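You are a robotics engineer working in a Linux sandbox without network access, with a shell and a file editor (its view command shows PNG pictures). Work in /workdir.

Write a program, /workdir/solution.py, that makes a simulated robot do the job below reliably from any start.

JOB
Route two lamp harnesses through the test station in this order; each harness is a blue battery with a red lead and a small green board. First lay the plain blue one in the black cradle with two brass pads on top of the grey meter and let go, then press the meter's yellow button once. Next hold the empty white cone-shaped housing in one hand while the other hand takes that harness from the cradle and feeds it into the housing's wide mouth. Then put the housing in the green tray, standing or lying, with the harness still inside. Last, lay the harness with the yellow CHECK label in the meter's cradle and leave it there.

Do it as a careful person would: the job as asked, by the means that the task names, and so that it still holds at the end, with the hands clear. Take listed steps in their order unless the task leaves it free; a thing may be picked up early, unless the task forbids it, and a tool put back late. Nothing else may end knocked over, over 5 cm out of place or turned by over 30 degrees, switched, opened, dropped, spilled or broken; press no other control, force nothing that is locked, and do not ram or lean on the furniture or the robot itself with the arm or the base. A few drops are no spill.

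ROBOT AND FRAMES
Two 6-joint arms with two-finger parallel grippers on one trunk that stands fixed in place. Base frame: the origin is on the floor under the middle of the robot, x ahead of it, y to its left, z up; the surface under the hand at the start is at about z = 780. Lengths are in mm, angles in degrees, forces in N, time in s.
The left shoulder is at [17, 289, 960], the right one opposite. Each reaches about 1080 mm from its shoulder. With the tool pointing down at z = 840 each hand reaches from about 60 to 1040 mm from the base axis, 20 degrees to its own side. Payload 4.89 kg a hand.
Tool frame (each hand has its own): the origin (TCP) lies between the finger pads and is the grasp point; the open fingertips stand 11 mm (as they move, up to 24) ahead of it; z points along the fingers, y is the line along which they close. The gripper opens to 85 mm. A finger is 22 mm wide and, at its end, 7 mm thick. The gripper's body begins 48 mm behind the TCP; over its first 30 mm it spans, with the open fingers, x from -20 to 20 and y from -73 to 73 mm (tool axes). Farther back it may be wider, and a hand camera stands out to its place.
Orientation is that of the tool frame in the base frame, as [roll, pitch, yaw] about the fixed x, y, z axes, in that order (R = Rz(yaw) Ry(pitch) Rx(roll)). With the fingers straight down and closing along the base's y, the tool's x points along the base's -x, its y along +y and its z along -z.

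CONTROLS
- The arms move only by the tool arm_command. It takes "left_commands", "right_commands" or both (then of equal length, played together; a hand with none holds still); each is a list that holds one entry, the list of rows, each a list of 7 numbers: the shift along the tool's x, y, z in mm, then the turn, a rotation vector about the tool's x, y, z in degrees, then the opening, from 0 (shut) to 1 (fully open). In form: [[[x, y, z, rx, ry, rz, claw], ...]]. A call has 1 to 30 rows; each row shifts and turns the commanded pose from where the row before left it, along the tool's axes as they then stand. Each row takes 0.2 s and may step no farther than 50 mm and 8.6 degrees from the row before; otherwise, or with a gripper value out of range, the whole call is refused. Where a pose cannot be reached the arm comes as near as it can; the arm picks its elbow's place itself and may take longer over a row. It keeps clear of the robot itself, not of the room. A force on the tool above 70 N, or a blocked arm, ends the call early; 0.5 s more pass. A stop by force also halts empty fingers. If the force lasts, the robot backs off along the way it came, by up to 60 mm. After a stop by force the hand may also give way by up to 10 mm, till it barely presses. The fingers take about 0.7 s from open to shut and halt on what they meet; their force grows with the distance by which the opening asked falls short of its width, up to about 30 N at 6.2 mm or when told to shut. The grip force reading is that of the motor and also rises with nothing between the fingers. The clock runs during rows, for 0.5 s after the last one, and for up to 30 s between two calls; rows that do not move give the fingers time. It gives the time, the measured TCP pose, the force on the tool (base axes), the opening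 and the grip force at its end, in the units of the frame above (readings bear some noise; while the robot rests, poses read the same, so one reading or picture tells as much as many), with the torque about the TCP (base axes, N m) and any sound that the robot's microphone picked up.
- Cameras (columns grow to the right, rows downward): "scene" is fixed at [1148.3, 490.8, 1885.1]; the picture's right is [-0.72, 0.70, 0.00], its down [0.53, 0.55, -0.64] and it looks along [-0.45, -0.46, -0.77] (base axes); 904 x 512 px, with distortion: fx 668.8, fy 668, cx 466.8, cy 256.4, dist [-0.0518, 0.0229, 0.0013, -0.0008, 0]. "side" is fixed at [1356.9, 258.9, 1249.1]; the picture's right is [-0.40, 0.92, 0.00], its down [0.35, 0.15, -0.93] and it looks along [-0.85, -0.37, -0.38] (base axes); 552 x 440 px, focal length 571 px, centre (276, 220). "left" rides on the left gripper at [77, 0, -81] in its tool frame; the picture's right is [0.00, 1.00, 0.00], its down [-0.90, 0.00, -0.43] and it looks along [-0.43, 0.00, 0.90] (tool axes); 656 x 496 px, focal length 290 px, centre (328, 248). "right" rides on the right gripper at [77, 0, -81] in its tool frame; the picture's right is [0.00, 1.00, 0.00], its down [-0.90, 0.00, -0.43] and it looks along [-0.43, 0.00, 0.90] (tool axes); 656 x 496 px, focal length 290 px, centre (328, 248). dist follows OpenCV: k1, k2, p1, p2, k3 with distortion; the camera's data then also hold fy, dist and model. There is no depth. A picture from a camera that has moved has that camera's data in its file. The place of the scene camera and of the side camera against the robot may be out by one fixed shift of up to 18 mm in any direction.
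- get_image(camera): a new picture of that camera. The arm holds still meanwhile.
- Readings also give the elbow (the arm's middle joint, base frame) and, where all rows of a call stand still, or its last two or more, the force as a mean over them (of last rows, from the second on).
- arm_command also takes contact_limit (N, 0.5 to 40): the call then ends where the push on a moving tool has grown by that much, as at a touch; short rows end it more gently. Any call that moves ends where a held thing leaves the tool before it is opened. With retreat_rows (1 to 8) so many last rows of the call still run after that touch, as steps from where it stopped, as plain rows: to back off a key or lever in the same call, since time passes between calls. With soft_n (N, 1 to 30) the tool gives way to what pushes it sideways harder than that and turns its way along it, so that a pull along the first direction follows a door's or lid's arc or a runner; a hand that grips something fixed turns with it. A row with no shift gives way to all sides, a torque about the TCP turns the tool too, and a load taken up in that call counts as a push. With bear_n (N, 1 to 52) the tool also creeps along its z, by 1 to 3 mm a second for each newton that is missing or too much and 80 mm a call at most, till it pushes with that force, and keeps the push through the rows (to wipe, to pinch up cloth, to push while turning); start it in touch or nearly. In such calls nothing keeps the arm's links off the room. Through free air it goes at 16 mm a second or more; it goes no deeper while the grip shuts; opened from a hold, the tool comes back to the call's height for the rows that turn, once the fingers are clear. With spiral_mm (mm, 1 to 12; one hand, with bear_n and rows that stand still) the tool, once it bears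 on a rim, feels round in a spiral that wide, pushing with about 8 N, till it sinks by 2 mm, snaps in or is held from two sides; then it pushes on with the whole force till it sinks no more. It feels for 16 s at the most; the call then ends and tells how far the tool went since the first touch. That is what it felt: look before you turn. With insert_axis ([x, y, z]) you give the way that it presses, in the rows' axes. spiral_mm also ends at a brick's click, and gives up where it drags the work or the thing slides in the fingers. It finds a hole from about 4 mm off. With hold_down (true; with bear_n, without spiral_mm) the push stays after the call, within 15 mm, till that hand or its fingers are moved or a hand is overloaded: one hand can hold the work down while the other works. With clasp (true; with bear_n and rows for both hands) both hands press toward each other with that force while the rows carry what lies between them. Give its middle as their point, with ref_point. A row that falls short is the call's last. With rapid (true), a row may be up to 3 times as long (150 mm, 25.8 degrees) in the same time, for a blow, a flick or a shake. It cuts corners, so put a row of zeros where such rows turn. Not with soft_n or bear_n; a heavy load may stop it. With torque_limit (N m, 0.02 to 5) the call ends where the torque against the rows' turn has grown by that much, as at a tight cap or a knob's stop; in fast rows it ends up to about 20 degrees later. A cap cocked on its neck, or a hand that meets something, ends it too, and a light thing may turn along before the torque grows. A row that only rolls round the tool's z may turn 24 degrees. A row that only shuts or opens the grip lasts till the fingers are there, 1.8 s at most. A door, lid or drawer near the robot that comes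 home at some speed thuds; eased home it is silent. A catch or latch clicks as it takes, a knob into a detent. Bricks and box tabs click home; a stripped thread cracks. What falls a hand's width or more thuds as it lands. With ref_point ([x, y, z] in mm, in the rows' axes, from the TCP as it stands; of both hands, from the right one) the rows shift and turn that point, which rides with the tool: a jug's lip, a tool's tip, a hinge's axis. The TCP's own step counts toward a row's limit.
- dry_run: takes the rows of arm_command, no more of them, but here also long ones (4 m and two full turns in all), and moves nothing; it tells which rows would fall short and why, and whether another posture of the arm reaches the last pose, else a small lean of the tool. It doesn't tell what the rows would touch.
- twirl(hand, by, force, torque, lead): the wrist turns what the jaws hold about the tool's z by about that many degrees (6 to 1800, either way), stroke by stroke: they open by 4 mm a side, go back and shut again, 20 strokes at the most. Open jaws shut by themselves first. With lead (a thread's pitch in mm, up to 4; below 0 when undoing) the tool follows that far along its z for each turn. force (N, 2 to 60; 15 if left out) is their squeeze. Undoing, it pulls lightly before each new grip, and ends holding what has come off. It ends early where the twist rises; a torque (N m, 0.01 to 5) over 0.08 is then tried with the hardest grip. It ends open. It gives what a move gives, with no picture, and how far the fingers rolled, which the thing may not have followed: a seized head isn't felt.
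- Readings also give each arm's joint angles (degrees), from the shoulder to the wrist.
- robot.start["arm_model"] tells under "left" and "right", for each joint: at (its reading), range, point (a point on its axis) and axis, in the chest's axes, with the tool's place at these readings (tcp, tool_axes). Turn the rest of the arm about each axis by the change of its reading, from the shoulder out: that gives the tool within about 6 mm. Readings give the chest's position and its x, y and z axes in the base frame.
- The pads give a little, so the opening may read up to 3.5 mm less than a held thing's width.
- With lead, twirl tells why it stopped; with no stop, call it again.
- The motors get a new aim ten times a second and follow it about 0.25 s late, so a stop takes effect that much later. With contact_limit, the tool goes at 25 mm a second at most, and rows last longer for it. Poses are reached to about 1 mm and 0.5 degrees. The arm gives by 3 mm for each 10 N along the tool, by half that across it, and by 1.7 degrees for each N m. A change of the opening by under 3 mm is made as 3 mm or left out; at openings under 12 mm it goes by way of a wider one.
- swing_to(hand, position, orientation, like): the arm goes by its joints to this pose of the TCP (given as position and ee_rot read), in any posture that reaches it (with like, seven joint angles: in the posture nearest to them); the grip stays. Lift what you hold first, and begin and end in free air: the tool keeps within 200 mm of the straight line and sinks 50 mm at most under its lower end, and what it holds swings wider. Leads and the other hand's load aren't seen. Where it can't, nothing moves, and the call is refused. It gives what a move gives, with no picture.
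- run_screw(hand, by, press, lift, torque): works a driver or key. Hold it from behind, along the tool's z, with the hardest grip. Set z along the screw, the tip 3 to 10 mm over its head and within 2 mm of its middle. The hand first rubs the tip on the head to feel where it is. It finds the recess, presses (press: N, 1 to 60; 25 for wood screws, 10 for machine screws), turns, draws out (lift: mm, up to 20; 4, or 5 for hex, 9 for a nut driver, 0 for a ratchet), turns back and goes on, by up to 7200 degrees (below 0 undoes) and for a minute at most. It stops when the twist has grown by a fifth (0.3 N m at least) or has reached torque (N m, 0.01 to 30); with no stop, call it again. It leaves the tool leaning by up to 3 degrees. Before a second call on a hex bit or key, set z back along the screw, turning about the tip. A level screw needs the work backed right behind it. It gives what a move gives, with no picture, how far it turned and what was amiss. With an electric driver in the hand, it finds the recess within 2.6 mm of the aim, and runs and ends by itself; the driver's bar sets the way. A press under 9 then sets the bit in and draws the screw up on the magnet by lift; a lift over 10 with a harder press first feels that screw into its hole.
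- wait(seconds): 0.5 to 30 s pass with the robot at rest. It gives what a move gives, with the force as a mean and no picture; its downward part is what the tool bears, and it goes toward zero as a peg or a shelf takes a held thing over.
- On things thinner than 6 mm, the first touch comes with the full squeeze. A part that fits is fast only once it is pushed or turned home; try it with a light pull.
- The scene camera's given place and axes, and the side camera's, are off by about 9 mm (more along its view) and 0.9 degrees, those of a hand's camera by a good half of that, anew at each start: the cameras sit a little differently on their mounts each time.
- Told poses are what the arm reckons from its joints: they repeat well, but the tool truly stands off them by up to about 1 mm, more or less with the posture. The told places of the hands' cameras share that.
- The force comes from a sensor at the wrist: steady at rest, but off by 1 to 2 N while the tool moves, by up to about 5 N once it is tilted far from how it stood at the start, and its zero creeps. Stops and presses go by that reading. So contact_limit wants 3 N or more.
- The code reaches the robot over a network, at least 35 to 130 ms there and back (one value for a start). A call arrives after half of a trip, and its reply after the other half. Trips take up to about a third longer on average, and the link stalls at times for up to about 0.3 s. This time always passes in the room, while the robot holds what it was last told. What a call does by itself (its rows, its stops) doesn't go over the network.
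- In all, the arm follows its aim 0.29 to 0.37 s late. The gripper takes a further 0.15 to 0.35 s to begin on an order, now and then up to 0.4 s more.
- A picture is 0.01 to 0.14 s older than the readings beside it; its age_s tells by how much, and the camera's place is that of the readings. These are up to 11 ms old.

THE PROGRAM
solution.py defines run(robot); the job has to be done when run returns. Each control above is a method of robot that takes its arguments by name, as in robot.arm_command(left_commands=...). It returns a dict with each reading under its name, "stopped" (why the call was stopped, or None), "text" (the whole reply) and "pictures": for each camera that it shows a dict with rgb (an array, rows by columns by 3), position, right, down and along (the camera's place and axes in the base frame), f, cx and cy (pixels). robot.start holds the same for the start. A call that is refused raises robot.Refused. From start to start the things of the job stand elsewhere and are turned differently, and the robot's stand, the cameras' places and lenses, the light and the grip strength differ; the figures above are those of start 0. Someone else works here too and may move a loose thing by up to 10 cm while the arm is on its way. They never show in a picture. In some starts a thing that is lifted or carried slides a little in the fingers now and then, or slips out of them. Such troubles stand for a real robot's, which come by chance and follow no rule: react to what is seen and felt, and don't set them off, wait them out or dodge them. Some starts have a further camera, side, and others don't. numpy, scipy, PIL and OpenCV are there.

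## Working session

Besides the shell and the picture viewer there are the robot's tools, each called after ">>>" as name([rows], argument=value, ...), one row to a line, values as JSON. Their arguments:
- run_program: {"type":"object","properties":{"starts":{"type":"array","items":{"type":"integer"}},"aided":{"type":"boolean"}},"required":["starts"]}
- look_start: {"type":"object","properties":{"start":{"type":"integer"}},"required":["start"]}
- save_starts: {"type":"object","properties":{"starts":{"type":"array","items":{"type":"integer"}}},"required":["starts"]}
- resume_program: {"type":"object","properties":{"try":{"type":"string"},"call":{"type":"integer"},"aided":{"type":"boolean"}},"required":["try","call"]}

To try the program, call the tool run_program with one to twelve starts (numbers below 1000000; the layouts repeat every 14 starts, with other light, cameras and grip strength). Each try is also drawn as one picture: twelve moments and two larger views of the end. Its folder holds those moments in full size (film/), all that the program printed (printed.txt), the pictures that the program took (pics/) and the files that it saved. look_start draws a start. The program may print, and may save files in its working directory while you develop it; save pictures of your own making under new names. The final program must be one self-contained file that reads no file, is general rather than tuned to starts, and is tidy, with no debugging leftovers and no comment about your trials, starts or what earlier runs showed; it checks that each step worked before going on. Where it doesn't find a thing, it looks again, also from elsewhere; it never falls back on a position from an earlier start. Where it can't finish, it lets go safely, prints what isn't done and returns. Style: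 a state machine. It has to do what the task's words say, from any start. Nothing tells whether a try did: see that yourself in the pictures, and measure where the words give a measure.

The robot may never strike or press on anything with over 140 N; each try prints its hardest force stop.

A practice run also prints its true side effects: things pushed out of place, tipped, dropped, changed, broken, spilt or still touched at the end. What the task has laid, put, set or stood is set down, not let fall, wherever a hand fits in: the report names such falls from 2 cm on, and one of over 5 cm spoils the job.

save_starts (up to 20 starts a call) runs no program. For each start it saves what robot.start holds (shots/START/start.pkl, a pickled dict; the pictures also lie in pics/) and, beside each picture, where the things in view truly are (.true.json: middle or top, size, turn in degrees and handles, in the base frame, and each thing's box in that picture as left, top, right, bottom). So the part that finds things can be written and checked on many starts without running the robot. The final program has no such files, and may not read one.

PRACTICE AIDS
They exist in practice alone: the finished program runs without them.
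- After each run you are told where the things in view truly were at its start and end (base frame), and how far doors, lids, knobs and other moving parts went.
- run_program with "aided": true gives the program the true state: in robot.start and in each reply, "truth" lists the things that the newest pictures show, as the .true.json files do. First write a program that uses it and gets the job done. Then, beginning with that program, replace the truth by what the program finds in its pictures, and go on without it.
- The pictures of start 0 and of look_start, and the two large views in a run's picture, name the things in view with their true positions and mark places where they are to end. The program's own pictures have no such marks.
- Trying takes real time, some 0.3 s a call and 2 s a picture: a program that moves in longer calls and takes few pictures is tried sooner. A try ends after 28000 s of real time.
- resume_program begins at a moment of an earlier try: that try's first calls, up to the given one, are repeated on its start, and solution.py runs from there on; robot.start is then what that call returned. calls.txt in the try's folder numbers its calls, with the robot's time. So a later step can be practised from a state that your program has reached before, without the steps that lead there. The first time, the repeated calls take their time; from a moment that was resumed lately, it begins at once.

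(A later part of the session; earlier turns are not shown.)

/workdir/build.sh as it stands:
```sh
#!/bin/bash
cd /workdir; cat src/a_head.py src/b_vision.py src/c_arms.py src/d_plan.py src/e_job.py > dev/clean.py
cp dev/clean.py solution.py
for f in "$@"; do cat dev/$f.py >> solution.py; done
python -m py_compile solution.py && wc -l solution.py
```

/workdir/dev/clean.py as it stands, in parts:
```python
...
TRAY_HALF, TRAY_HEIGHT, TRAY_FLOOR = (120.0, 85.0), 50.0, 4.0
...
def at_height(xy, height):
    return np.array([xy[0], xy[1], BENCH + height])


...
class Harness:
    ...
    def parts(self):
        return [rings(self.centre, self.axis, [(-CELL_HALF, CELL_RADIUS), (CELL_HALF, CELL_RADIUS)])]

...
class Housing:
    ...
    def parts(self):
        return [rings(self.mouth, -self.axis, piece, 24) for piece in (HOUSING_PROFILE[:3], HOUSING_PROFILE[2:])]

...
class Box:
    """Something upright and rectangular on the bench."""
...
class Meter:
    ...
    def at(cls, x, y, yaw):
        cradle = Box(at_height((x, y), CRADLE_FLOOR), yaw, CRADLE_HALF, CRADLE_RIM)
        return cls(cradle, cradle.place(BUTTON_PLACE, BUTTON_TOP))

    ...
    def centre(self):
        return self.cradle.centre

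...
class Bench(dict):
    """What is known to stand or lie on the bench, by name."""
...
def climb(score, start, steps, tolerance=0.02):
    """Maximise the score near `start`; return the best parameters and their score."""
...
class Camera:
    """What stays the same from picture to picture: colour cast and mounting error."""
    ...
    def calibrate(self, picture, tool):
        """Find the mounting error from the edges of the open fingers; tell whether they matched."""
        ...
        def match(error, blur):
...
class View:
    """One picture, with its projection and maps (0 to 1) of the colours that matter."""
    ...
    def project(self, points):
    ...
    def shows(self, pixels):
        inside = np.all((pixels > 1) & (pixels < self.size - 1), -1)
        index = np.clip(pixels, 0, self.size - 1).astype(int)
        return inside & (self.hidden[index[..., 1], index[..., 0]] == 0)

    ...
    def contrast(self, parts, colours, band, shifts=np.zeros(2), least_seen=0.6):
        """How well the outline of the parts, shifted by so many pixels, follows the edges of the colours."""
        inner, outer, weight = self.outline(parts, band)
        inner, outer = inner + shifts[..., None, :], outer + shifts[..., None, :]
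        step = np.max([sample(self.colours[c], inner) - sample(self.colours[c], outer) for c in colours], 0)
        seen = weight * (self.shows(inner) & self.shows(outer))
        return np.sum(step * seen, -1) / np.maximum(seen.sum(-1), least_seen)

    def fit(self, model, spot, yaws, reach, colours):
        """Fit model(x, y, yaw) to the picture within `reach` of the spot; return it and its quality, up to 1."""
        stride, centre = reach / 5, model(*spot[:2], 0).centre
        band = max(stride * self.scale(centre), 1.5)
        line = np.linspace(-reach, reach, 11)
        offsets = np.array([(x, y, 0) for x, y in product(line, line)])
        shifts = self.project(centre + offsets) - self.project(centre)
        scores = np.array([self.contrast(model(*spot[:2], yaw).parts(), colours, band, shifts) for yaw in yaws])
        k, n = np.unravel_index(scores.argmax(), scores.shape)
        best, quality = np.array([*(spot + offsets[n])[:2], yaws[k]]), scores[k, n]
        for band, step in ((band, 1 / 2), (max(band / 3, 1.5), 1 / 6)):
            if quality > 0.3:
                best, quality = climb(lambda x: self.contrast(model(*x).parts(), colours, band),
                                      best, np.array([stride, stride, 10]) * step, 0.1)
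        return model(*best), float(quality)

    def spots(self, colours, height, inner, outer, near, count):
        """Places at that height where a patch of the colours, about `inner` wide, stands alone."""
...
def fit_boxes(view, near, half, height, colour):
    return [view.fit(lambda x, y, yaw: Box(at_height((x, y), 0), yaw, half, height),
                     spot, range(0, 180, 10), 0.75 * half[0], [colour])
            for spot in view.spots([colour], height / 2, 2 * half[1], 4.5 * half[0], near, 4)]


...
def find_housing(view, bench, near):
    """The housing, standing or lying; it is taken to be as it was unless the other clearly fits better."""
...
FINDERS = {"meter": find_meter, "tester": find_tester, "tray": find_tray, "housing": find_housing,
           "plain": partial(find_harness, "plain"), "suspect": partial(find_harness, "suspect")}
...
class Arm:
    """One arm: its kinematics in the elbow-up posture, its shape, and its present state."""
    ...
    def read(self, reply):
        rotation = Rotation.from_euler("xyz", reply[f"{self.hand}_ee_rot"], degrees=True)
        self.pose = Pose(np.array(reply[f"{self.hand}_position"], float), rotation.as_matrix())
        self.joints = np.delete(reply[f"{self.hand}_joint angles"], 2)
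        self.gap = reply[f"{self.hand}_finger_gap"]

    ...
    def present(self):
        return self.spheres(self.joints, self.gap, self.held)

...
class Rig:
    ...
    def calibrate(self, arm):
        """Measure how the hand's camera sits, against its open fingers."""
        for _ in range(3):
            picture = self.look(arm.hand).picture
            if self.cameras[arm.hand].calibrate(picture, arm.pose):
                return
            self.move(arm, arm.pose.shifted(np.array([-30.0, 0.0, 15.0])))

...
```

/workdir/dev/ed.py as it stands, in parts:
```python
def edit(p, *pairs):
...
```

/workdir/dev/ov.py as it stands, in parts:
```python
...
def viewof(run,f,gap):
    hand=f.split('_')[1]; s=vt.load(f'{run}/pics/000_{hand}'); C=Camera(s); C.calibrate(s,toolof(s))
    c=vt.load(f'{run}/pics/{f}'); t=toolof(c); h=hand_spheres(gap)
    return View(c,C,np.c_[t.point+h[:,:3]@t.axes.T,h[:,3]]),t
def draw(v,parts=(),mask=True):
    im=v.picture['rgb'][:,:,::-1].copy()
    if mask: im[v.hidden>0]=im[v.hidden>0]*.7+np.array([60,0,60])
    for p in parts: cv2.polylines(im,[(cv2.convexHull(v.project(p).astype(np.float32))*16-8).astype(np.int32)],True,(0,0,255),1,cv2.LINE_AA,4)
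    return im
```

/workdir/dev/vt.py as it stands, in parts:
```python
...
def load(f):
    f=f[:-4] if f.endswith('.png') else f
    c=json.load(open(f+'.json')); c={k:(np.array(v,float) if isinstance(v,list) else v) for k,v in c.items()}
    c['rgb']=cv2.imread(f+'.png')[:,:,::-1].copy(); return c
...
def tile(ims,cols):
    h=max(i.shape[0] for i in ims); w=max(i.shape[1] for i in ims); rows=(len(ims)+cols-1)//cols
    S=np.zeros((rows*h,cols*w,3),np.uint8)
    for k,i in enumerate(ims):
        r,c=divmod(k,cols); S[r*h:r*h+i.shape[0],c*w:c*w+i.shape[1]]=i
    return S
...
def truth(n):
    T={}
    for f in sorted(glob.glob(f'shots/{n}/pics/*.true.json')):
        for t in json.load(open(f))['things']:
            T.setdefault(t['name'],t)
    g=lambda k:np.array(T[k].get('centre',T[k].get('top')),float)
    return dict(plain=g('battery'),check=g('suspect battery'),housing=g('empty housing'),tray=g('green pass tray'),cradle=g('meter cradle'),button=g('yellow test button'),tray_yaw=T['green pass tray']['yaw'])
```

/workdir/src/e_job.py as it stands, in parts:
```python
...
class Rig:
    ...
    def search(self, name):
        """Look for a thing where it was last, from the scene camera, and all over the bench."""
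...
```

View /workdir/v/a.png

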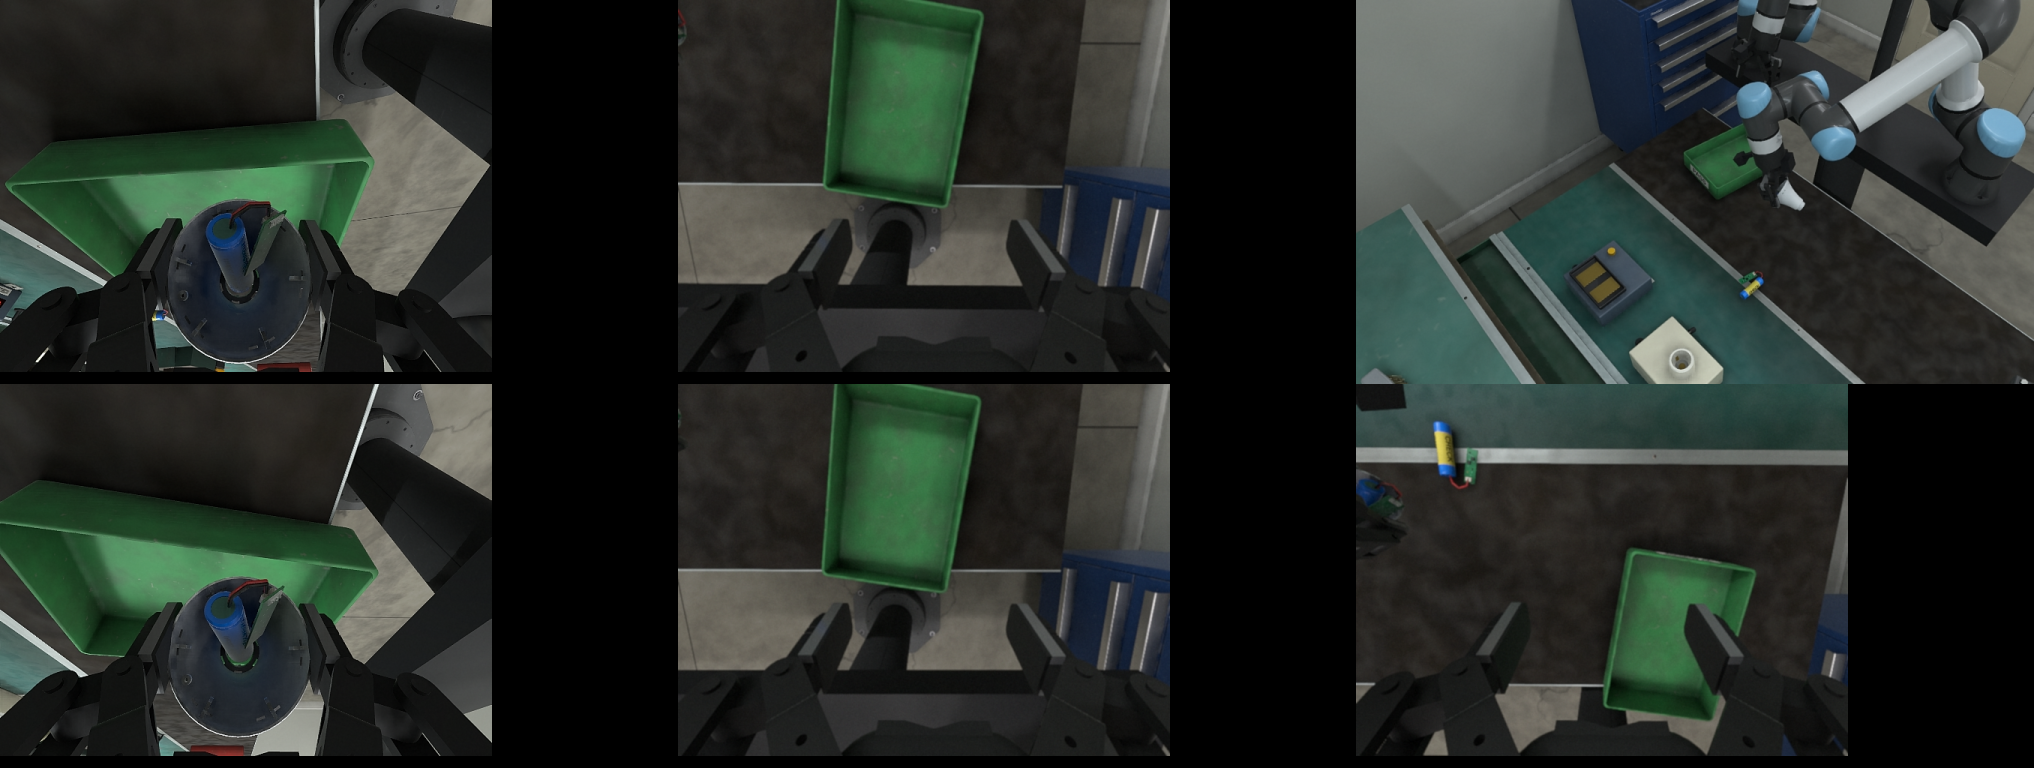

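```bash
cd /workdir; cat dev/ov.py; cat dev/pic.py; cat dev/tall.py; cat dev/ed.py
```

```text
import sys,time,pickle; sys.path.insert(0,'dev')
import vt
exec(open('dev/clean.py').read())
def toolof(c):
    A=np.array([c['right'],c['down'],c['along']]); T=np.array([[0,1,0],unit([-.903,0,-.43]),unit([-.43,0,.903])]); R=A.T@T
    R=frame(R[:,2],R[:,0]); return Pose(c['position']-R@[77,0,-81],R)
def viewof(run,f,gap):
    hand=f.split('_')[1]; s=vt.load(f'{run}/pics/000_{hand}'); C=Camera(s); C.calibrate(s,toolof(s))
    c=vt.load(f'{run}/pics/{f}'); t=toolof(c); h=hand_spheres(gap)
    return View(c,C,np.c_[t.point+h[:,:3]@t.axes.T,h[:,3]]),t
def draw(v,parts=(),mask=True):
    im=v.picture['rgb'][:,:,::-1].copy()
    if mask: im[v.hidden>0]=im[v.hidden>0]*.7+np.array([60,0,60])
    for p in parts: cv2.polylines(im,[(cv2.convexHull(v.project(p).astype(np.float32))*16-8).astype(np.int32)],True,(0,0,255),1,cv2.LINE_AA,4)
    return im
import sys,glob,os,cv2
sys.path.insert(0,'dev'); import vt
def picof(run,look):
    pics=[p for p in sorted(glob.glob(run+'/pics/*.png')) if not os.path.basename(p).startswith('000')]
    looks=[int(l.split()[1]) for l in open(run+'/log.txt') if l.startswith(' look')]
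    return pics[looks.index(look)]
if __name__=='__main__':
    cols=int(sys.argv[1]); sc=float(sys.argv[2]); ims=[]
    for a in sys.argv[3:]:
        if not a.isdigit(): run='runs/'+a; continue
        p=picof(run,int(a)); print(a,p); ims.append(cv2.resize(cv2.imread(p),None,fx=sc,fy=sc,interpolation=cv2.INTER_AREA))
    cv2.imwrite('v/a.png',vt.tile(ims,cols))
# all finders on all recorded hand pictures at the stow, against the logged end truth
exec(open('dev/ov.py').read())
import glob,re,pic
for run in sorted(glob.glob(sys.argv[1])):
    L=open(run+'/log.txt').read(); S=L[L.index('\nSTOW'):L.index('\nPICK_SUS')].splitlines()
    k=max(i for i,l in enumerate(S) if "contact_limit': 3.0" in l)
    last=[l for l in S if l.startswith('    housing') and '--' not in l][-1]
    c=np.array(re.search(r'\[(.*?)\]',last)[1].split(),float); az=float(re.search(r'az(\S+)',last)[1])
    tr=re.findall(r'tray (?:1.00|0.9\d) \[(.*?)\] (-?\d+)',L)[-1]; tray=Box(at_height(np.array(tr[0].split(),float),0),float(tr[1]),TRAY_HALF,50)
    out=[]
    for l in S[k:]:
        if l.startswith(' look') and 'scene' not in l:
            f=pic.picof(run,int(l.split()[1])); v,t=viewof(run,f.split('/')[-1][:-4],85)
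            b=Bench(tray=tray,housing=Housing.lying(c,az,4)); Q=[]; r0=ranked
            def ranked(f,l): Q.append(max(q for _,q in f)); return r0(f,l)
            h=find_housing(v,b,c); ranked=r0
            out.append(f'{Q[0]:.2f} '+('--' if h is None else f'{h.centre-c} az{azimuth_of(h.axis)-az:.0f} el{h.axis[2]:.1f} blue {shows_harness_in(v,h)}'))
    print(run[-8:],out)
def edit(p, *pairs):
    s=open(p).read()
    for a,b in pairs:
        if isinstance(a,tuple):
            i=s.index(a[0]); j=s.index(a[1],i) if a[1] else len(s); s=s[:i]+b+s[j:]
        else:
            assert s.count(a)==1,(p,a,s.count(a)); s=s.replace(a,b)
    open(p,'w').write(s)
```

```bash
cd /workdir; cat > dev/tt.py <<'E'
exec(open('dev/ov.py').read())
ims=[]
for f in ['092_right','106_right','087_left']:
    v,t=viewof('runs/015_start306',f,85 if 'right' in f else 63)
    for near in (None,np.array([436,-138,780.])):
        sp=v.spots(['green'],25,170,540,near,4); fits=fit_boxes(v,near,TRAY_HALF,TRAY_HEIGHT,'green')
        print(f,near,sp,[(b.centre[:2],round(b.yaw),round(q,2),v.shows(v.project(b.parts()[0][4:])).sum()) for b,q in fits])
    T=Box(at_height((475,-101),0),171,TRAY_HALF,50); print(' true',v.contrast(T.parts(),['green'],4),v.shows(v.project(T.parts()[0][4:])))
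    ims.append(draw(v,[p for b,q in fits for p in b.parts()]))
cv2.imwrite('v/a.png',vt.tile(ims,3))
E
python dev/tt.py
```

```text
092_right None [array([470. , -82.5, 805. ])] [(array([ 495.2, -104.5]), 170, 0.83, np.int64(2))]
092_right [ 436. -138.  780.] [array([448.5, -83. , 805. ])] [(array([ 494.4, -104. ]), 169, 0.82, np.int64(2))]
 true 0.9960360557605059 [ True  True False  True]
106_right None [array([470. , -82.5, 805. ])] [(array([ 496.9, -104.5]), 171, 0.82, np.int64(2))]
106_right [ 436. -138.  780.] [array([448.5, -83. , 805. ])] [(array([ 495.1, -105.3]), 170, 0.81, np.int64(2))]
 true 1.0 [ True  True False  True]
087_left None [array([ 512.5, -167.5,  805. ]), array([342.5, -82.5, 805. ]), array([682.5, -82.5, 805. ])] [(array([ 454.6, -163.6]), 172, 0.3, np.int64(3)), (array([441.3, -86.9]), 173, 0.28, np.int64(2)), (array([ 577. , -113.8]), 166, 0.21, np.int64(3))]
087_left [ 436. -138.  780.] [array([ 533.5, -125.5,  805. ]), array([ 363.5, -210.5,  805. ])] [(array([476.2, -90.6]), 173, 0.63, np.int64(2)), (array([ 453.5, -228.5]), 160, 0.17, np.int64(2))]
 true 0.3099181672967062 [ True False False False]
```

View /workdir/v/a.png

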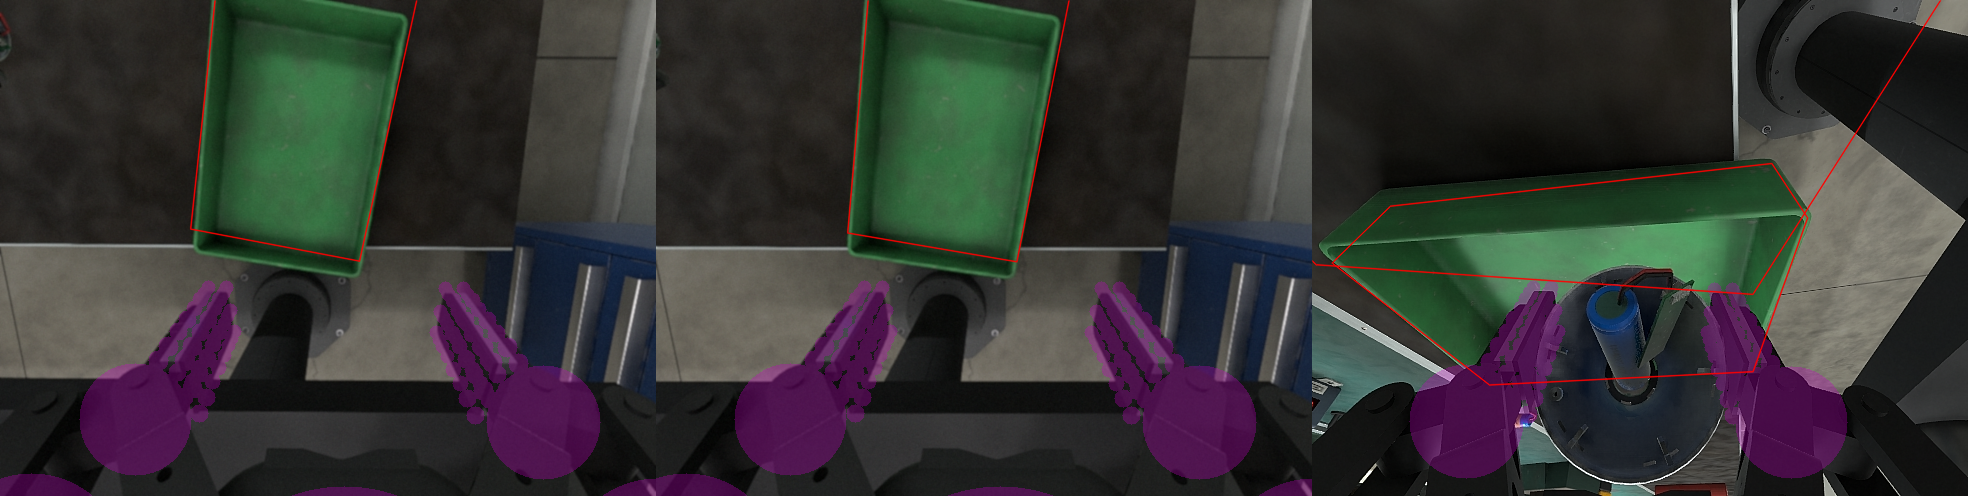

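```bash
cd /workdir; python - <<'E'
import re,glob,numpy as np
for f in sorted(glob.glob('runs/01[45]_*/log.txt')):
    for l in open(f):
        m=re.match(r'\s+held (\w+) \[(.*?)\] -> \[(.*?)\] turn (\S+)',l)
        if m:
            d=np.array(m[3].split(),float)-np.array(m[2].split(),float)
            if np.linalg.norm(d)>2 or abs(float(m[4]))>3: print(f[5:17],l.strip())
        if 'NONE' in l or '!!' in l and '304' not in f: print(f[5:17],l.strip())
E
cat dev/tv.py | head -50; ls runs/015_start300; cat runs/015_start300/calls.txt | head -8
```

```text
014_start104 held plain [ 7.3  0.  31. ] -> [ 9.1  0.  27.7] turn 0.3 gap 18.5
014_start104 held NONE housing
014_start104 held NONE housing
014_start104 held housing [-26.1   0.   18.3] -> [-26.7   0.   14.9] turn 0.0 gap 62.5
014_start104 !! Setback('no way to set the housing down')
014_start104 held NONE housing
014_start104 !! Setback('no way to set the housing down')
014_start104 held housing [-26.7   0.   14.9] -> [-24.9   0.   17. ] turn 0.0 gap 62.0
014_start104 held NONE housing
014_start104 held housing [-24.9   0.   17. ] -> [-21.6   0.   13.4] turn 0.0 gap 62.0
014_start109 held housing [-26.6   0.   16.6] -> [-28.2   0.   14.1] turn 0.0 gap 62.9
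014_start200 held NONE housing
014_start201 held plain [ 5.3  0.  33.6] -> [ 3.2  0.  33. ] turn 1.2 gap 18.3
014_start202 held plain [ 7.8  0.  32.1] -> [ 9.1  0.  30. ] turn 0.9 gap 18.5
014_start202 held housing [-27.1   0.   18.1] -> [-28.8   0.   16.9] turn 0.0 gap 64.0
014_start204 held housing [-28.7   0.   15.9] -> [-30.5   0.   14.5] turn 0.0 gap 63.2
014_start205 held housing [-28.8   0.   16.6] -> [-26.8   0.   16.5] turn 0.0 gap 62.3
014_start205 held NONE housing
014_start205 held suspect [-13.2   0.    9.7] -> [-11.6   0.    6.7] turn 6.5 gap 18.4
014_start205 !! Setback('no way to set the suspect down')
014_start205 !! Setback('no way to set the suspect down')
014_start205 !! Setback('no way to set the suspect down')
014_start205 !! Setback('no way to set the suspect down')
014_start205 !! Setback('no way to set the suspect down')
014_start205 !! Setback('no way to set the suspect down')
014_start205 !! Setback('no way to set the suspect down')
014_start205 !! Setback('no way to set the suspect down')
014_start205 !! Setback('no way to set the suspect down')
015_start306 !! Setback('something is under the housing')
015_start308 held housing [-27.9   0.   15.7] -> [-27.3   0.   17.7] turn 0.0 gap 64.1
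import sys,time,pickle; sys.path.insert(0,'dev')
import vt
exec(open('src/a_head.py').read()+open('src/b_vision.py').read())
_bo=best_of; Q=[]
def best_of(fits,least):
    Q.append(fits); return _bo(fits,least)
S={}
for n in range(int(sys.argv[1]),int(sys.argv[2])):
    s=pickle.load(open(f'shots/{n}/start.pkl','rb')); T=vt.truth(n); T['meter']=T['cradle']; T['tester']=T['cradle']+[-5,270,0]
    got={}
    for cam in('scene','left','right'):
        pic=s['pictures'][cam]; C=Camera(pic); t0=time.time()
        if cam!='scene':
            if not C.calibrate(pic,np.array(s[cam+'_position']),Rotation.from_euler('xyz',s[cam+'_ee_rot'],degrees=True).as_matrix()): print('CALFAIL')
        v=View(pic,C); b=Bench()
        for k,f in dict(meter=find_meter,tester=find_tester,tray=find_tray,housing=find_housing,plain=find_harness,check=lambda v,b:find_harness(v,b,labelled=True)).items():
            th=f(v,b); d=S.setdefault((k,cam=='scene'),dict(e=[],t=[],f=[],miss=0))
            err=lambda th:np.linalg.norm((th.centre-T[k])[:2])
            lim=55 if cam=='scene' else 20
            t=[q for x,q in Q[-1] if err(x)<lim]; f=[q for x,q in Q[-1] if err(x)>=lim]
            if t: d['t'].append(max(t))
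            if f: d['f'].append(max(f))
            if th is None: d['miss']+=1
            else:
                got[k]=1; d['e'].append(err(th))
                if err(th)>lim or (k in('plain','check') and (th.axis[0]<.9 or th.side<0)): print('BAD',n,cam,k,round(err(th)),max(q for x,q in Q[-1]))
    if len(got)<6: print(n,'only',list(got))
p=lambda a,q,r=2:np.round(np.percentile(a,q),r).tolist() if len(a) else None
for k in sorted(S):
    d=S[k]; print(k,'miss',d['miss'],'of',d['miss']+len(d['e']),'err',p(d['e'],[50,90,100],1),'true',p(d['t'],[0,10,50]),'false',p(d['f'],[50,90,100]))
calls.txt
film
film.png
log.txt
pics
printed.txt
solution.py
1 0.1 s get_image
2 3.6 s get_image
3 4.0 s get_image
4 5.5 s get_image
5 5.9 s get_image
6 11.6 s arm_command
7 11.7 s get_image
8 15.8 s arm_command
```

```bash
cd /workdir; python - <<'E'
import re,glob,sys,numpy as np
sys.path.insert(0,'dev'); import vt
for f in sorted(glob.glob('runs/01[345]_*/log.txt')):
    n=int(f.split('start')[1].split('/')[0]); T=vt.truth(n%14); T['suspect']=T['check']
    out=[]; st=''; cam=''
    for l in open(f):
        if re.match(r'[A-Z_]+$',l): st=l.strip()
        if l.startswith(' look'): cam=l.split()[2]
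        for k,s in (('plain','PICK_PLAIN'),('housing','TAKE_HOUSING'),('suspect','PICK_SUSPECT')):
            m=re.search(k+r' [\d.]+ \[(.*?)\]',l)
            if m and st==s and cam!='scene':
                e=np.linalg.norm(np.array(m[1].split(),float)[:2]-T[k][:2]); out.append(f'{k[0]}{e:.0f}')
    print(n,n%14,' '.join(out))
E
```

```text
100 2 p1 h1 s1
101 3 h2 p2 s3
102 4 p1 h2 s3
103 5 p2 h0 s1
104 6 p2 h2 h2 h2 h3 h3 s2
105 7 p2 p31 p30 h1 s2
106 8 p0 h1 h193 h191 s0
107 9 p0 h2 s1
108 10 p2 h0 s3
109 11 p1 h2 h443 h443 h443 h443 h443 h443 h443 h443
110 12 p2 h1 s1
111 13 p1 h1 s1
104 6 p2 h1 s2
109 11 p1 h2 s1
200 4 p1 h3 s1
201 5 p2 h1 s1
202 6 p1 h2 s1
203 7 p1 p28 p26 h2 s2
204 8 p1 h0 h194 h192 s1
205 9 p2 h1 s2
300 6 p1 h3 s1
301 7 p2 p26 p26 h3 s1
302 8 p1 h2 h190 h189 s2
303 9 p2 h1 s2
304 10 p1 h2
305 11 p2 h3 s2
306 12 p0 h3 s1
307 13 p0 h1 s0
308 0 p1 h2 s1
309 1 h3 p0 p1 s0
310 2 p1 h0 s2
311 3 h1 p1 s2
```

```bash
cd /workdir; awk '/^PICK_PLAIN/,/^LAY_PLAIN/' runs/015_start301/log.txt | cut -c1-250; head -16 runs/015_start301/log.txt | cut -c1-330; head -16 runs/015_start304/log.txt | cut -c1-330; grep tray runs/015_start304/log.txt | cut -c1-200 | tail -5
```

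```text
PICK_PLAIN
  at left [641.4  99.2 874.5] az0 q [ 17.  31.  91. 122.  90.  22.]
 look 9 left
    tray 0.00 --; housing 0.21 --; plain 0.94 [636.5  99.9 789. ] az-0 el0 s1 w30; suspect 0.96 [639.3 219.6 789. ] az-0 el0 s1 w37
  grip left 32.0 31.6 0.0
  feel left {'contact_limit': 6.0} at [637.2  99.9 816. ] goal [637.5  99.9 816.7] F [ 0.  -0.1  0.2] None [] 25.1
  feel left {'contact_limit': 3.0} at [637.1 100.  808.1] goal [637.5  99.9 796.7] F [-0.5  0.3  0.8] stopped in row 8 (left hand): the force on the tool changed  [] 27.3
  grip left 0.0 18.3 29.0
  at left [620.2 120.3 879.3] az0 q [ 16.  27.  96. 124.  90.  16.]
 look 18 left
    held plain [ 0.6  0.  20.3] -> [ 0.6  0.  20.3] turn 0.0 gap 18.3
    tray 0.00 --; housing 0.28 --; suspect 0.91 [637.1 219.5 789. ] az-0 el0 s1 w31
  feel left {'contact_limit': 6.0} at [620.7 119.6 821.8] goal [620.6 120.  821.3] F [-0.2  0.   0.1] None [] 37.9
  feel left {'contact_limit': 3.0} at [621.2 119.5 809.2] goal [620.6 120.  801.3] F [0.1 0.4 0.8] stopped in row 11 (left hand): the force on the tool changed [] 40.7
  grip left 32.0 32.0 0.0
 look 26 left
    plain 0.92 [620.5 119.4 789. ] az-0 el0 s1 w31
PICK_PLAIN
  at right [623.2 119.1 875.8] az-0 q [  42.   44.   91.  172.  118. -147.]
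 look 30 right
    tray 0.00 --; housing 0.26 --; plain 0.84 [621.2 119.7 789. ] az1 el0 s1 w31; suspect 0.84 --
  grip right 32.0 32.0 0.0
  feel right {'contact_limit': 6.0} at [623.9 119.5 817.5] goal [624.2 119.7 817.6] F [-1.9 -0.4 -1.5] None [] 68.8
  feel right {'contact_limit': 3.0} at [624.2 119.8 805.1] goal [624.2 119.7 797.6] F [-0.7  0.  -1.5] stopped in row 12 (right hand): the force on the tool change [] 71.9
  grip right 0.0 18.3 28.8
LAY_PLAIN
SURVEY
 look 1 scene
    meter 0.81 [892.4   6. ] 0.1 b[819.8 -39.1]; tester 0.31 --; tray 0.98 [406.9  18.6] 72; housing 0.78 [ 651.  -157.5  816. ] az0 el90; plain 0.84 [624.2 124.5 789. ] az-1 el0 s1 w30; suspect 0.84 [623.2 244.5 789. ] az3 el0 s1 w37
 look 2 left
  cal True [-1.6 -6.4 -2.7 -0.2  0.1  0.2]
 look 3 left
    meter 0.15 --; tester 0.70 [902.9 248.3] 90; tray 0.96 [412.5 -10.8] 72; housing 0.93 [ 656.9 -184.9  816. ] az0 el90; plain 0.68 [637.4 100.5 789. ] az5 el0 s1 w29; suspect 0.68 [637.7 218.8 789. ] az2 el0 s1 w36
 look 4 right
  cal True [ 8.1 -1.1 -0.1 -0.4 -0.3 -0.5]
 look 5 right
    meter 0.58 [907.4 -24.1] -1.7 b[833.  -66.8]; tester 0.28 --; tray 0.37 --; housing 0.71 [ 661.3 -187.1  816. ] az0 el90; plain 0.68 [639.9  99.2 789. ] az5 el0 s1 w33; suspect 0.68 --
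  at right [864.8 -76.8 964.1] az75 q [ 11.  53.  42. 101.  77. 116.]
 look 7 right
    meter 0.91 [904.2 -20.9] -0.0 b[830.7 -66.1]; tester 0.00 --; housing 0.24 --
PICK_PLAIN
  at left [641.4  99.2 874.5] az0 q [ 17.  31.  91. 122.  90.  22.]
SURVEY
 look 1 scene
    meter 0.82 [893.6 -52.7] -1.3 b[819.2 -95.2]; tester 0.85 [891.1 223.6] 89; tray 0.89 [ 364.2 -252.4] 115; housing 0.83 [ 755.7 -168.5  816. ] az0 el90; plain 0.81 [628.1  74.3 789. ] az-1 el0 s1 w31; suspect 0.81 [629.6 195.  789. ] az-3 el0 s1 w40
 look 2 left
  cal True [-0.1  0.5  0.4 -0.1 -0.  -0.2]
 look 3 left
    meter 0.00 --; tester 0.73 [902. 199.] 90; tray 0.00 --; housing 0.94 [ 766.1 -188.6  816. ] az0 el90; plain 0.69 [635.6  50.5 789. ] az4 el0 s1 w29; suspect 0.67 [635.5 168.9 789. ] az2 el0 s1 w36
 look 4 right
  cal True [-4.1 -1.4 -5.1 -0.   0.3  0.2]
 look 5 right
    meter 0.81 [904.7 -73. ] -1.1 b[ 829.6 -117.3]; tester 0.34 --; tray 0.00 --; housing 0.81 [ 768.7 -189.6  816. ] az0 el90; plain 0.77 [637.1  49.9 789. ] az3 el0 s1 w34; suspect 0.77 --
  at right [836.9 -32.7 964.4] az-45 q [  21.   55.   37.   98.  104. -114.]
 look 7 right
    meter 0.92 [905.2 -68.8] 0.1 b[ 832.  -114.4]; tester 0.24 --; housing 0.96 [ 770.3 -187.2  816. ] az0 el90
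PICK_PLAIN
  at right [639.7  49.4 876. ] az3 q [  36.   40.  100.  180.  113. -155.]
    tray 0.00 --; plain 1.00 [904.  -66.8 845. ] az90 el0 s1 w30; suspect 0.68 [636.  174.8 789. ] az-2 el0 s1 w43
    tray 0.00 --; suspect 0.00 --
    tray 0.00 --; suspect 0.00 --
    tray 0.00 --; suspect 0.00 --
    tray 0.00 --; suspect 0.00 --
```

```bash
cd /workdir; cat > dev/tf.py <<'E'
# all finders on the saved starts
exec(open('dev/ov.py').read())
S={}; Q=[]; _r=ranked
def ranked(f,l): Q.append(f); return _r(f,l)
t0=time.time()
for n in range(int(sys.argv[1]),int(sys.argv[2])):
    s=pickle.load(open(f'shots/{n}/start.pkl','rb')); T=vt.truth(n); T['meter']=T['cradle']; T['tester']=T['cradle']+[-5,270,0]; T['suspect']=T['check']
    arms={h:Arm(s,h) for h in('left','right')}; sp=np.vstack([a.present() for a in arms.values()])
    for cam in('scene','left','right'):
        pic=s['pictures'][cam]; C=Camera(pic)
        if cam!='scene' and not C.calibrate(pic,arms[cam].pose): print('CALFAIL',n,cam)
        v=View(pic,C,sp); b=Bench(meter=Meter.at(*T['cradle'][:2],0)) if cam!='scene' else Bench()
        for k,f in FINDERS.items():
            th=f(v,b,None); d=S.setdefault((k,cam=='scene'),dict(e=[],t=[],f=[],miss=0))
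            err=lambda th:np.linalg.norm((th.centre-T[k])[:2]); lim=70 if cam=='scene' else 20
            t=[q for x,q in Q[-1] if err(x)<lim]; f=[q for x,q in Q[-1] if err(x)>=lim]
            if t: d['t'].append(max(t))
            if f: d['f'].append(max(f))
            if th is None: d['miss']+=1
            else:
                d['e'].append(err(th))
                if cam=='scene': b[k]=th
                if err(th)>lim or (k in('plain','suspect') and (th.axis[0]<.9 or th.side<0)): print('BAD',n,cam,k,round(err(th)),max(q for x,q in Q[-1]))
p=lambda a,q,r=2:np.round(np.percentile(a,q),r).tolist() if len(a) else None
for k in sorted(S):
    d=S[k]; print(k,'miss',d['miss'],'of',d['miss']+len(d['e']),'err',p(d['e'],[50,90,100],1),'true',p(d['t'],[0,10,50]),'false',p(d['f'],[50,90,100]))
print(time.time()-t0)
E
cp dev/clean.py dev/clean_old.py; sed 's#dev/ov.py#dev/ov_old.py#' dev/tf.py > dev/tf_old.py; sed 's#dev/clean.py#dev/clean_old.py#' dev/ov.py > dev/ov_old.py
python - <<'E'
import sys; sys.path.insert(0,'dev')
from ed import edit
edit('src/b_vision.py',
(("        for band, step in ((band, 1 / 2)","        return model(*best), float(quality)"),
'''        for bands, step in (([band, band / 1.7, band / 3], 1 / 2), ([band / 3], 1 / 6)):
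            if quality > 0.3:
                best, quality = climb(lambda x: self.agreement(model(*x).parts(), colours, bands),
                                      best, np.array([stride, stride, 10]) * step, 0.1)
'''),
('''    def fit(self, model''','''    def agreement(self, parts, colours, bands):
        return np.mean([self.contrast(parts, colours, max(band, 1.5)) for band in bands])

    def fit(self, model'''))
E
./build.sh hook; python dev/tt.py; (python dev/tf_old.py 0 40 > v/tf_old.txt 2>&1 &); python dev/tf.py 0 40; echo; cat v/tf_old.txt
```

```text
1586 solution.py
092_right None [array([470. , -82.5, 805. ])] [(array([ 472.3, -100. ]), 171, 1.0, np.int64(3))]
092_right [ 436. -138.  780.] [array([448.5, -83. , 805. ])] [(array([472.3, -99.1]), 171, 1.0, np.int64(3))]
 true 0.9960360557605059 [ True  True False  True]
106_right None [array([470. , -82.5, 805. ])] [(array([473.5, -98.6]), 171, 1.0, np.int64(3))]
106_right [ 436. -138.  780.] [array([448.5, -83. , 805. ])] [(array([473.8, -98.9]), 171, 1.0, np.int64(3))]
 true 1.0 [ True  True False  True]
087_left None [array([ 512.5, -167.5,  805. ]), array([342.5, -82.5, 805. ]), array([682.5, -82.5, 805. ])] [(array([ 466.4, -170.6]), 174, 0.29, np.int64(2)), (array([442. , -87.1]), 173, 0.29, np.int64(2)), (array([ 580.7, -106.4]), 172, 0.29, np.int64(3))]
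087_left [ 436. -138.  780.] [array([ 533.5, -125.5,  805. ]), array([ 363.5, -210.5,  805. ])] [(array([478.4, -95.5]), 171, 0.71, np.int64(2)), (array([ 453.5, -228.5]), 160, 0.17, np.int64(2))]
 true 0.3099181672967062 [ True False False False]
BAD 4 scene housing 459 0.5656064183793946
BAD 14 left housing 408 0.6452574433630214
BAD 34 right housing 28 0.5634158629386784
('housing', False) miss 17 of 80 err [2.6, 5.3, 408.3] true [0.41, 0.63, 0.82] false [0.38, 0.46, 0.56]
('housing', True) miss 1 of 40 err [16.2, 27.7, 459.0] true [0.33, 0.54, 0.69] false [0.35, 0.43, 0.57]
('meter', False) miss 52 of 80 err [4.5, 6.2, 7.4] true [0.4, 0.6, 0.73] false [0.24, 0.35, 0.51]
('meter', True) miss 0 of 40 err [12.7, 22.8, 29.1] true [0.73, 0.78, 0.86] false [0.25, 0.38, 0.42]
('plain', False) miss 5 of 80 err [2.3, 4.5, 7.9] true [0.56, 0.58, 0.64] false [0.69, 0.76, 0.8]
('plain', True) miss 0 of 40 err [14.9, 26.5, 35.6] true [0.57, 0.61, 0.74] false [0.71, 0.79, 0.82]
('suspect', False) miss 9 of 80 err [2.4, 4.6, 7.8] true [0.38, 0.61, 0.69] false [0.64, 0.73, 0.78]
('suspect', True) miss 0 of 40 err [15.3, 26.5, 36.6] true [0.55, 0.57, 0.71] false [0.74, 0.82, 0.89]
('tester', False) miss 40 of 80 err [4.4, 9.1, 16.8] true [0.29, 0.41, 0.71] false [0.39, 0.48, 0.57]
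('tester', True) miss 15 of 40 err [21.5, 34.9, 38.5] true [0.36, 0.57, 0.78] false [0.41, 0.51, 0.73]
('tray', False) miss 46 of 80 err [2.3, 4.1, 8.2] true [0.31, 0.52, 0.99] false [0.31, 0.53, 0.59]
('tray', True) miss 3 of 40 err [17.4, 29.6, 44.4] true [0.58, 0.83, 0.97] false None
440.3699777126312

BAD 4 scene housing 459 0.5608279146730646
BAD 14 left housing 408 0.6263047731542492
BAD 34 right housing 28 0.5582515799358364
('housing', False) miss 17 of 80 err [2.6, 5.3, 408.2] true [0.24, 0.63, 0.82] false [0.38, 0.46, 0.6]
('housing', True) miss 1 of 40 err [15.2, 27.7, 459.4] true [0.33, 0.55, 0.69] false [0.35, 0.43, 0.56]
('meter', False) miss 52 of 80 err [4.3, 6.2, 7.4] true [0.4, 0.6, 0.74] false [0.22, 0.36, 0.5]
('meter', True) miss 0 of 40 err [12.7, 22.9, 29.1] true [0.73, 0.78, 0.86] false [0.24, 0.38, 0.42]
('plain', False) miss 5 of 80 err [2.3, 4.8, 7.1] true [0.56, 0.58, 0.64] false [0.69, 0.76, 0.8]
('plain', True) miss 0 of 40 err [14.7, 26.6, 35.7] true [0.56, 0.61, 0.74] false [0.71, 0.79, 0.82]
('suspect', False) miss 9 of 80 err [2.4, 5.0, 7.9] true [0.38, 0.61, 0.69] false [0.64, 0.73, 0.78]
('suspect', True) miss 0 of 40 err [15.7, 26.5, 36.6] true [0.56, 0.57, 0.71] false [0.74, 0.82, 0.89]
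('tester', False) miss 43 of 80 err [4.4, 9.0, 10.9] true [0.18, 0.37, 0.69] false [0.37, 0.45, 0.57]
('tester', True) miss 19 of 40 err [24.4, 36.2, 38.5] true [0.35, 0.54, 0.75] false [0.39, 0.51, 0.72]
('tray', False) miss 49 of 80 err [3.0, 4.2, 8.1] true [0.31, 0.49, 0.92] false [0.28, 0.48, 0.49]
('tray', True) miss 6 of 40 err [18.3, 29.9, 44.4] true [0.49, 0.68, 0.96] false None
379.8606777191162
```

```bash
cd /workdir; cat > dev/t3.py <<'E'
exec(open('dev/ov.py').read())
ims=[]
for n,cam in ((4,'scene'),(14,'left'),(34,'right')):
    s=pickle.load(open(f'shots/{n}/start.pkl','rb')); T=vt.truth(n)
    arms={h:Arm(s,h) for h in('left','right')}; sp=np.vstack([a.present() for a in arms.values()])
    pic=s['pictures'][cam]; C=Camera(pic)
    if cam!='scene': C.calibrate(pic,arms[cam].pose)
    v=View(pic,C,sp); b=Bench(meter=Meter.at(*T['cradle'][:2],0))
    h=find_housing(v,b,None); print(n,h,T['housing'],T['cradle'])
    ims.append(draw(v,h.parts()))
cv2.imwrite('v/a.png',vt.tile(ims,2))
E
python dev/t3.py
```

```text
4 Housing(centre=array([ 306.6, -293.8,  802.3]), axis=array([-0.1, -1. ,  0.3])) [ 761. -229.  816.] [1005.   30.  836.]
14 Housing(centre=array([1039.4, -261.5,  802.3]), axis=array([0.1, 1. , 0.3])) [ 633. -223.  816.] [955. -70. 836.]
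34 Housing(centre=array([887.5, 202.4, 802.3]), axis=array([0.7, 0.7, 0.3])) [868. 182. 816.] [955.  30. 836.]
```

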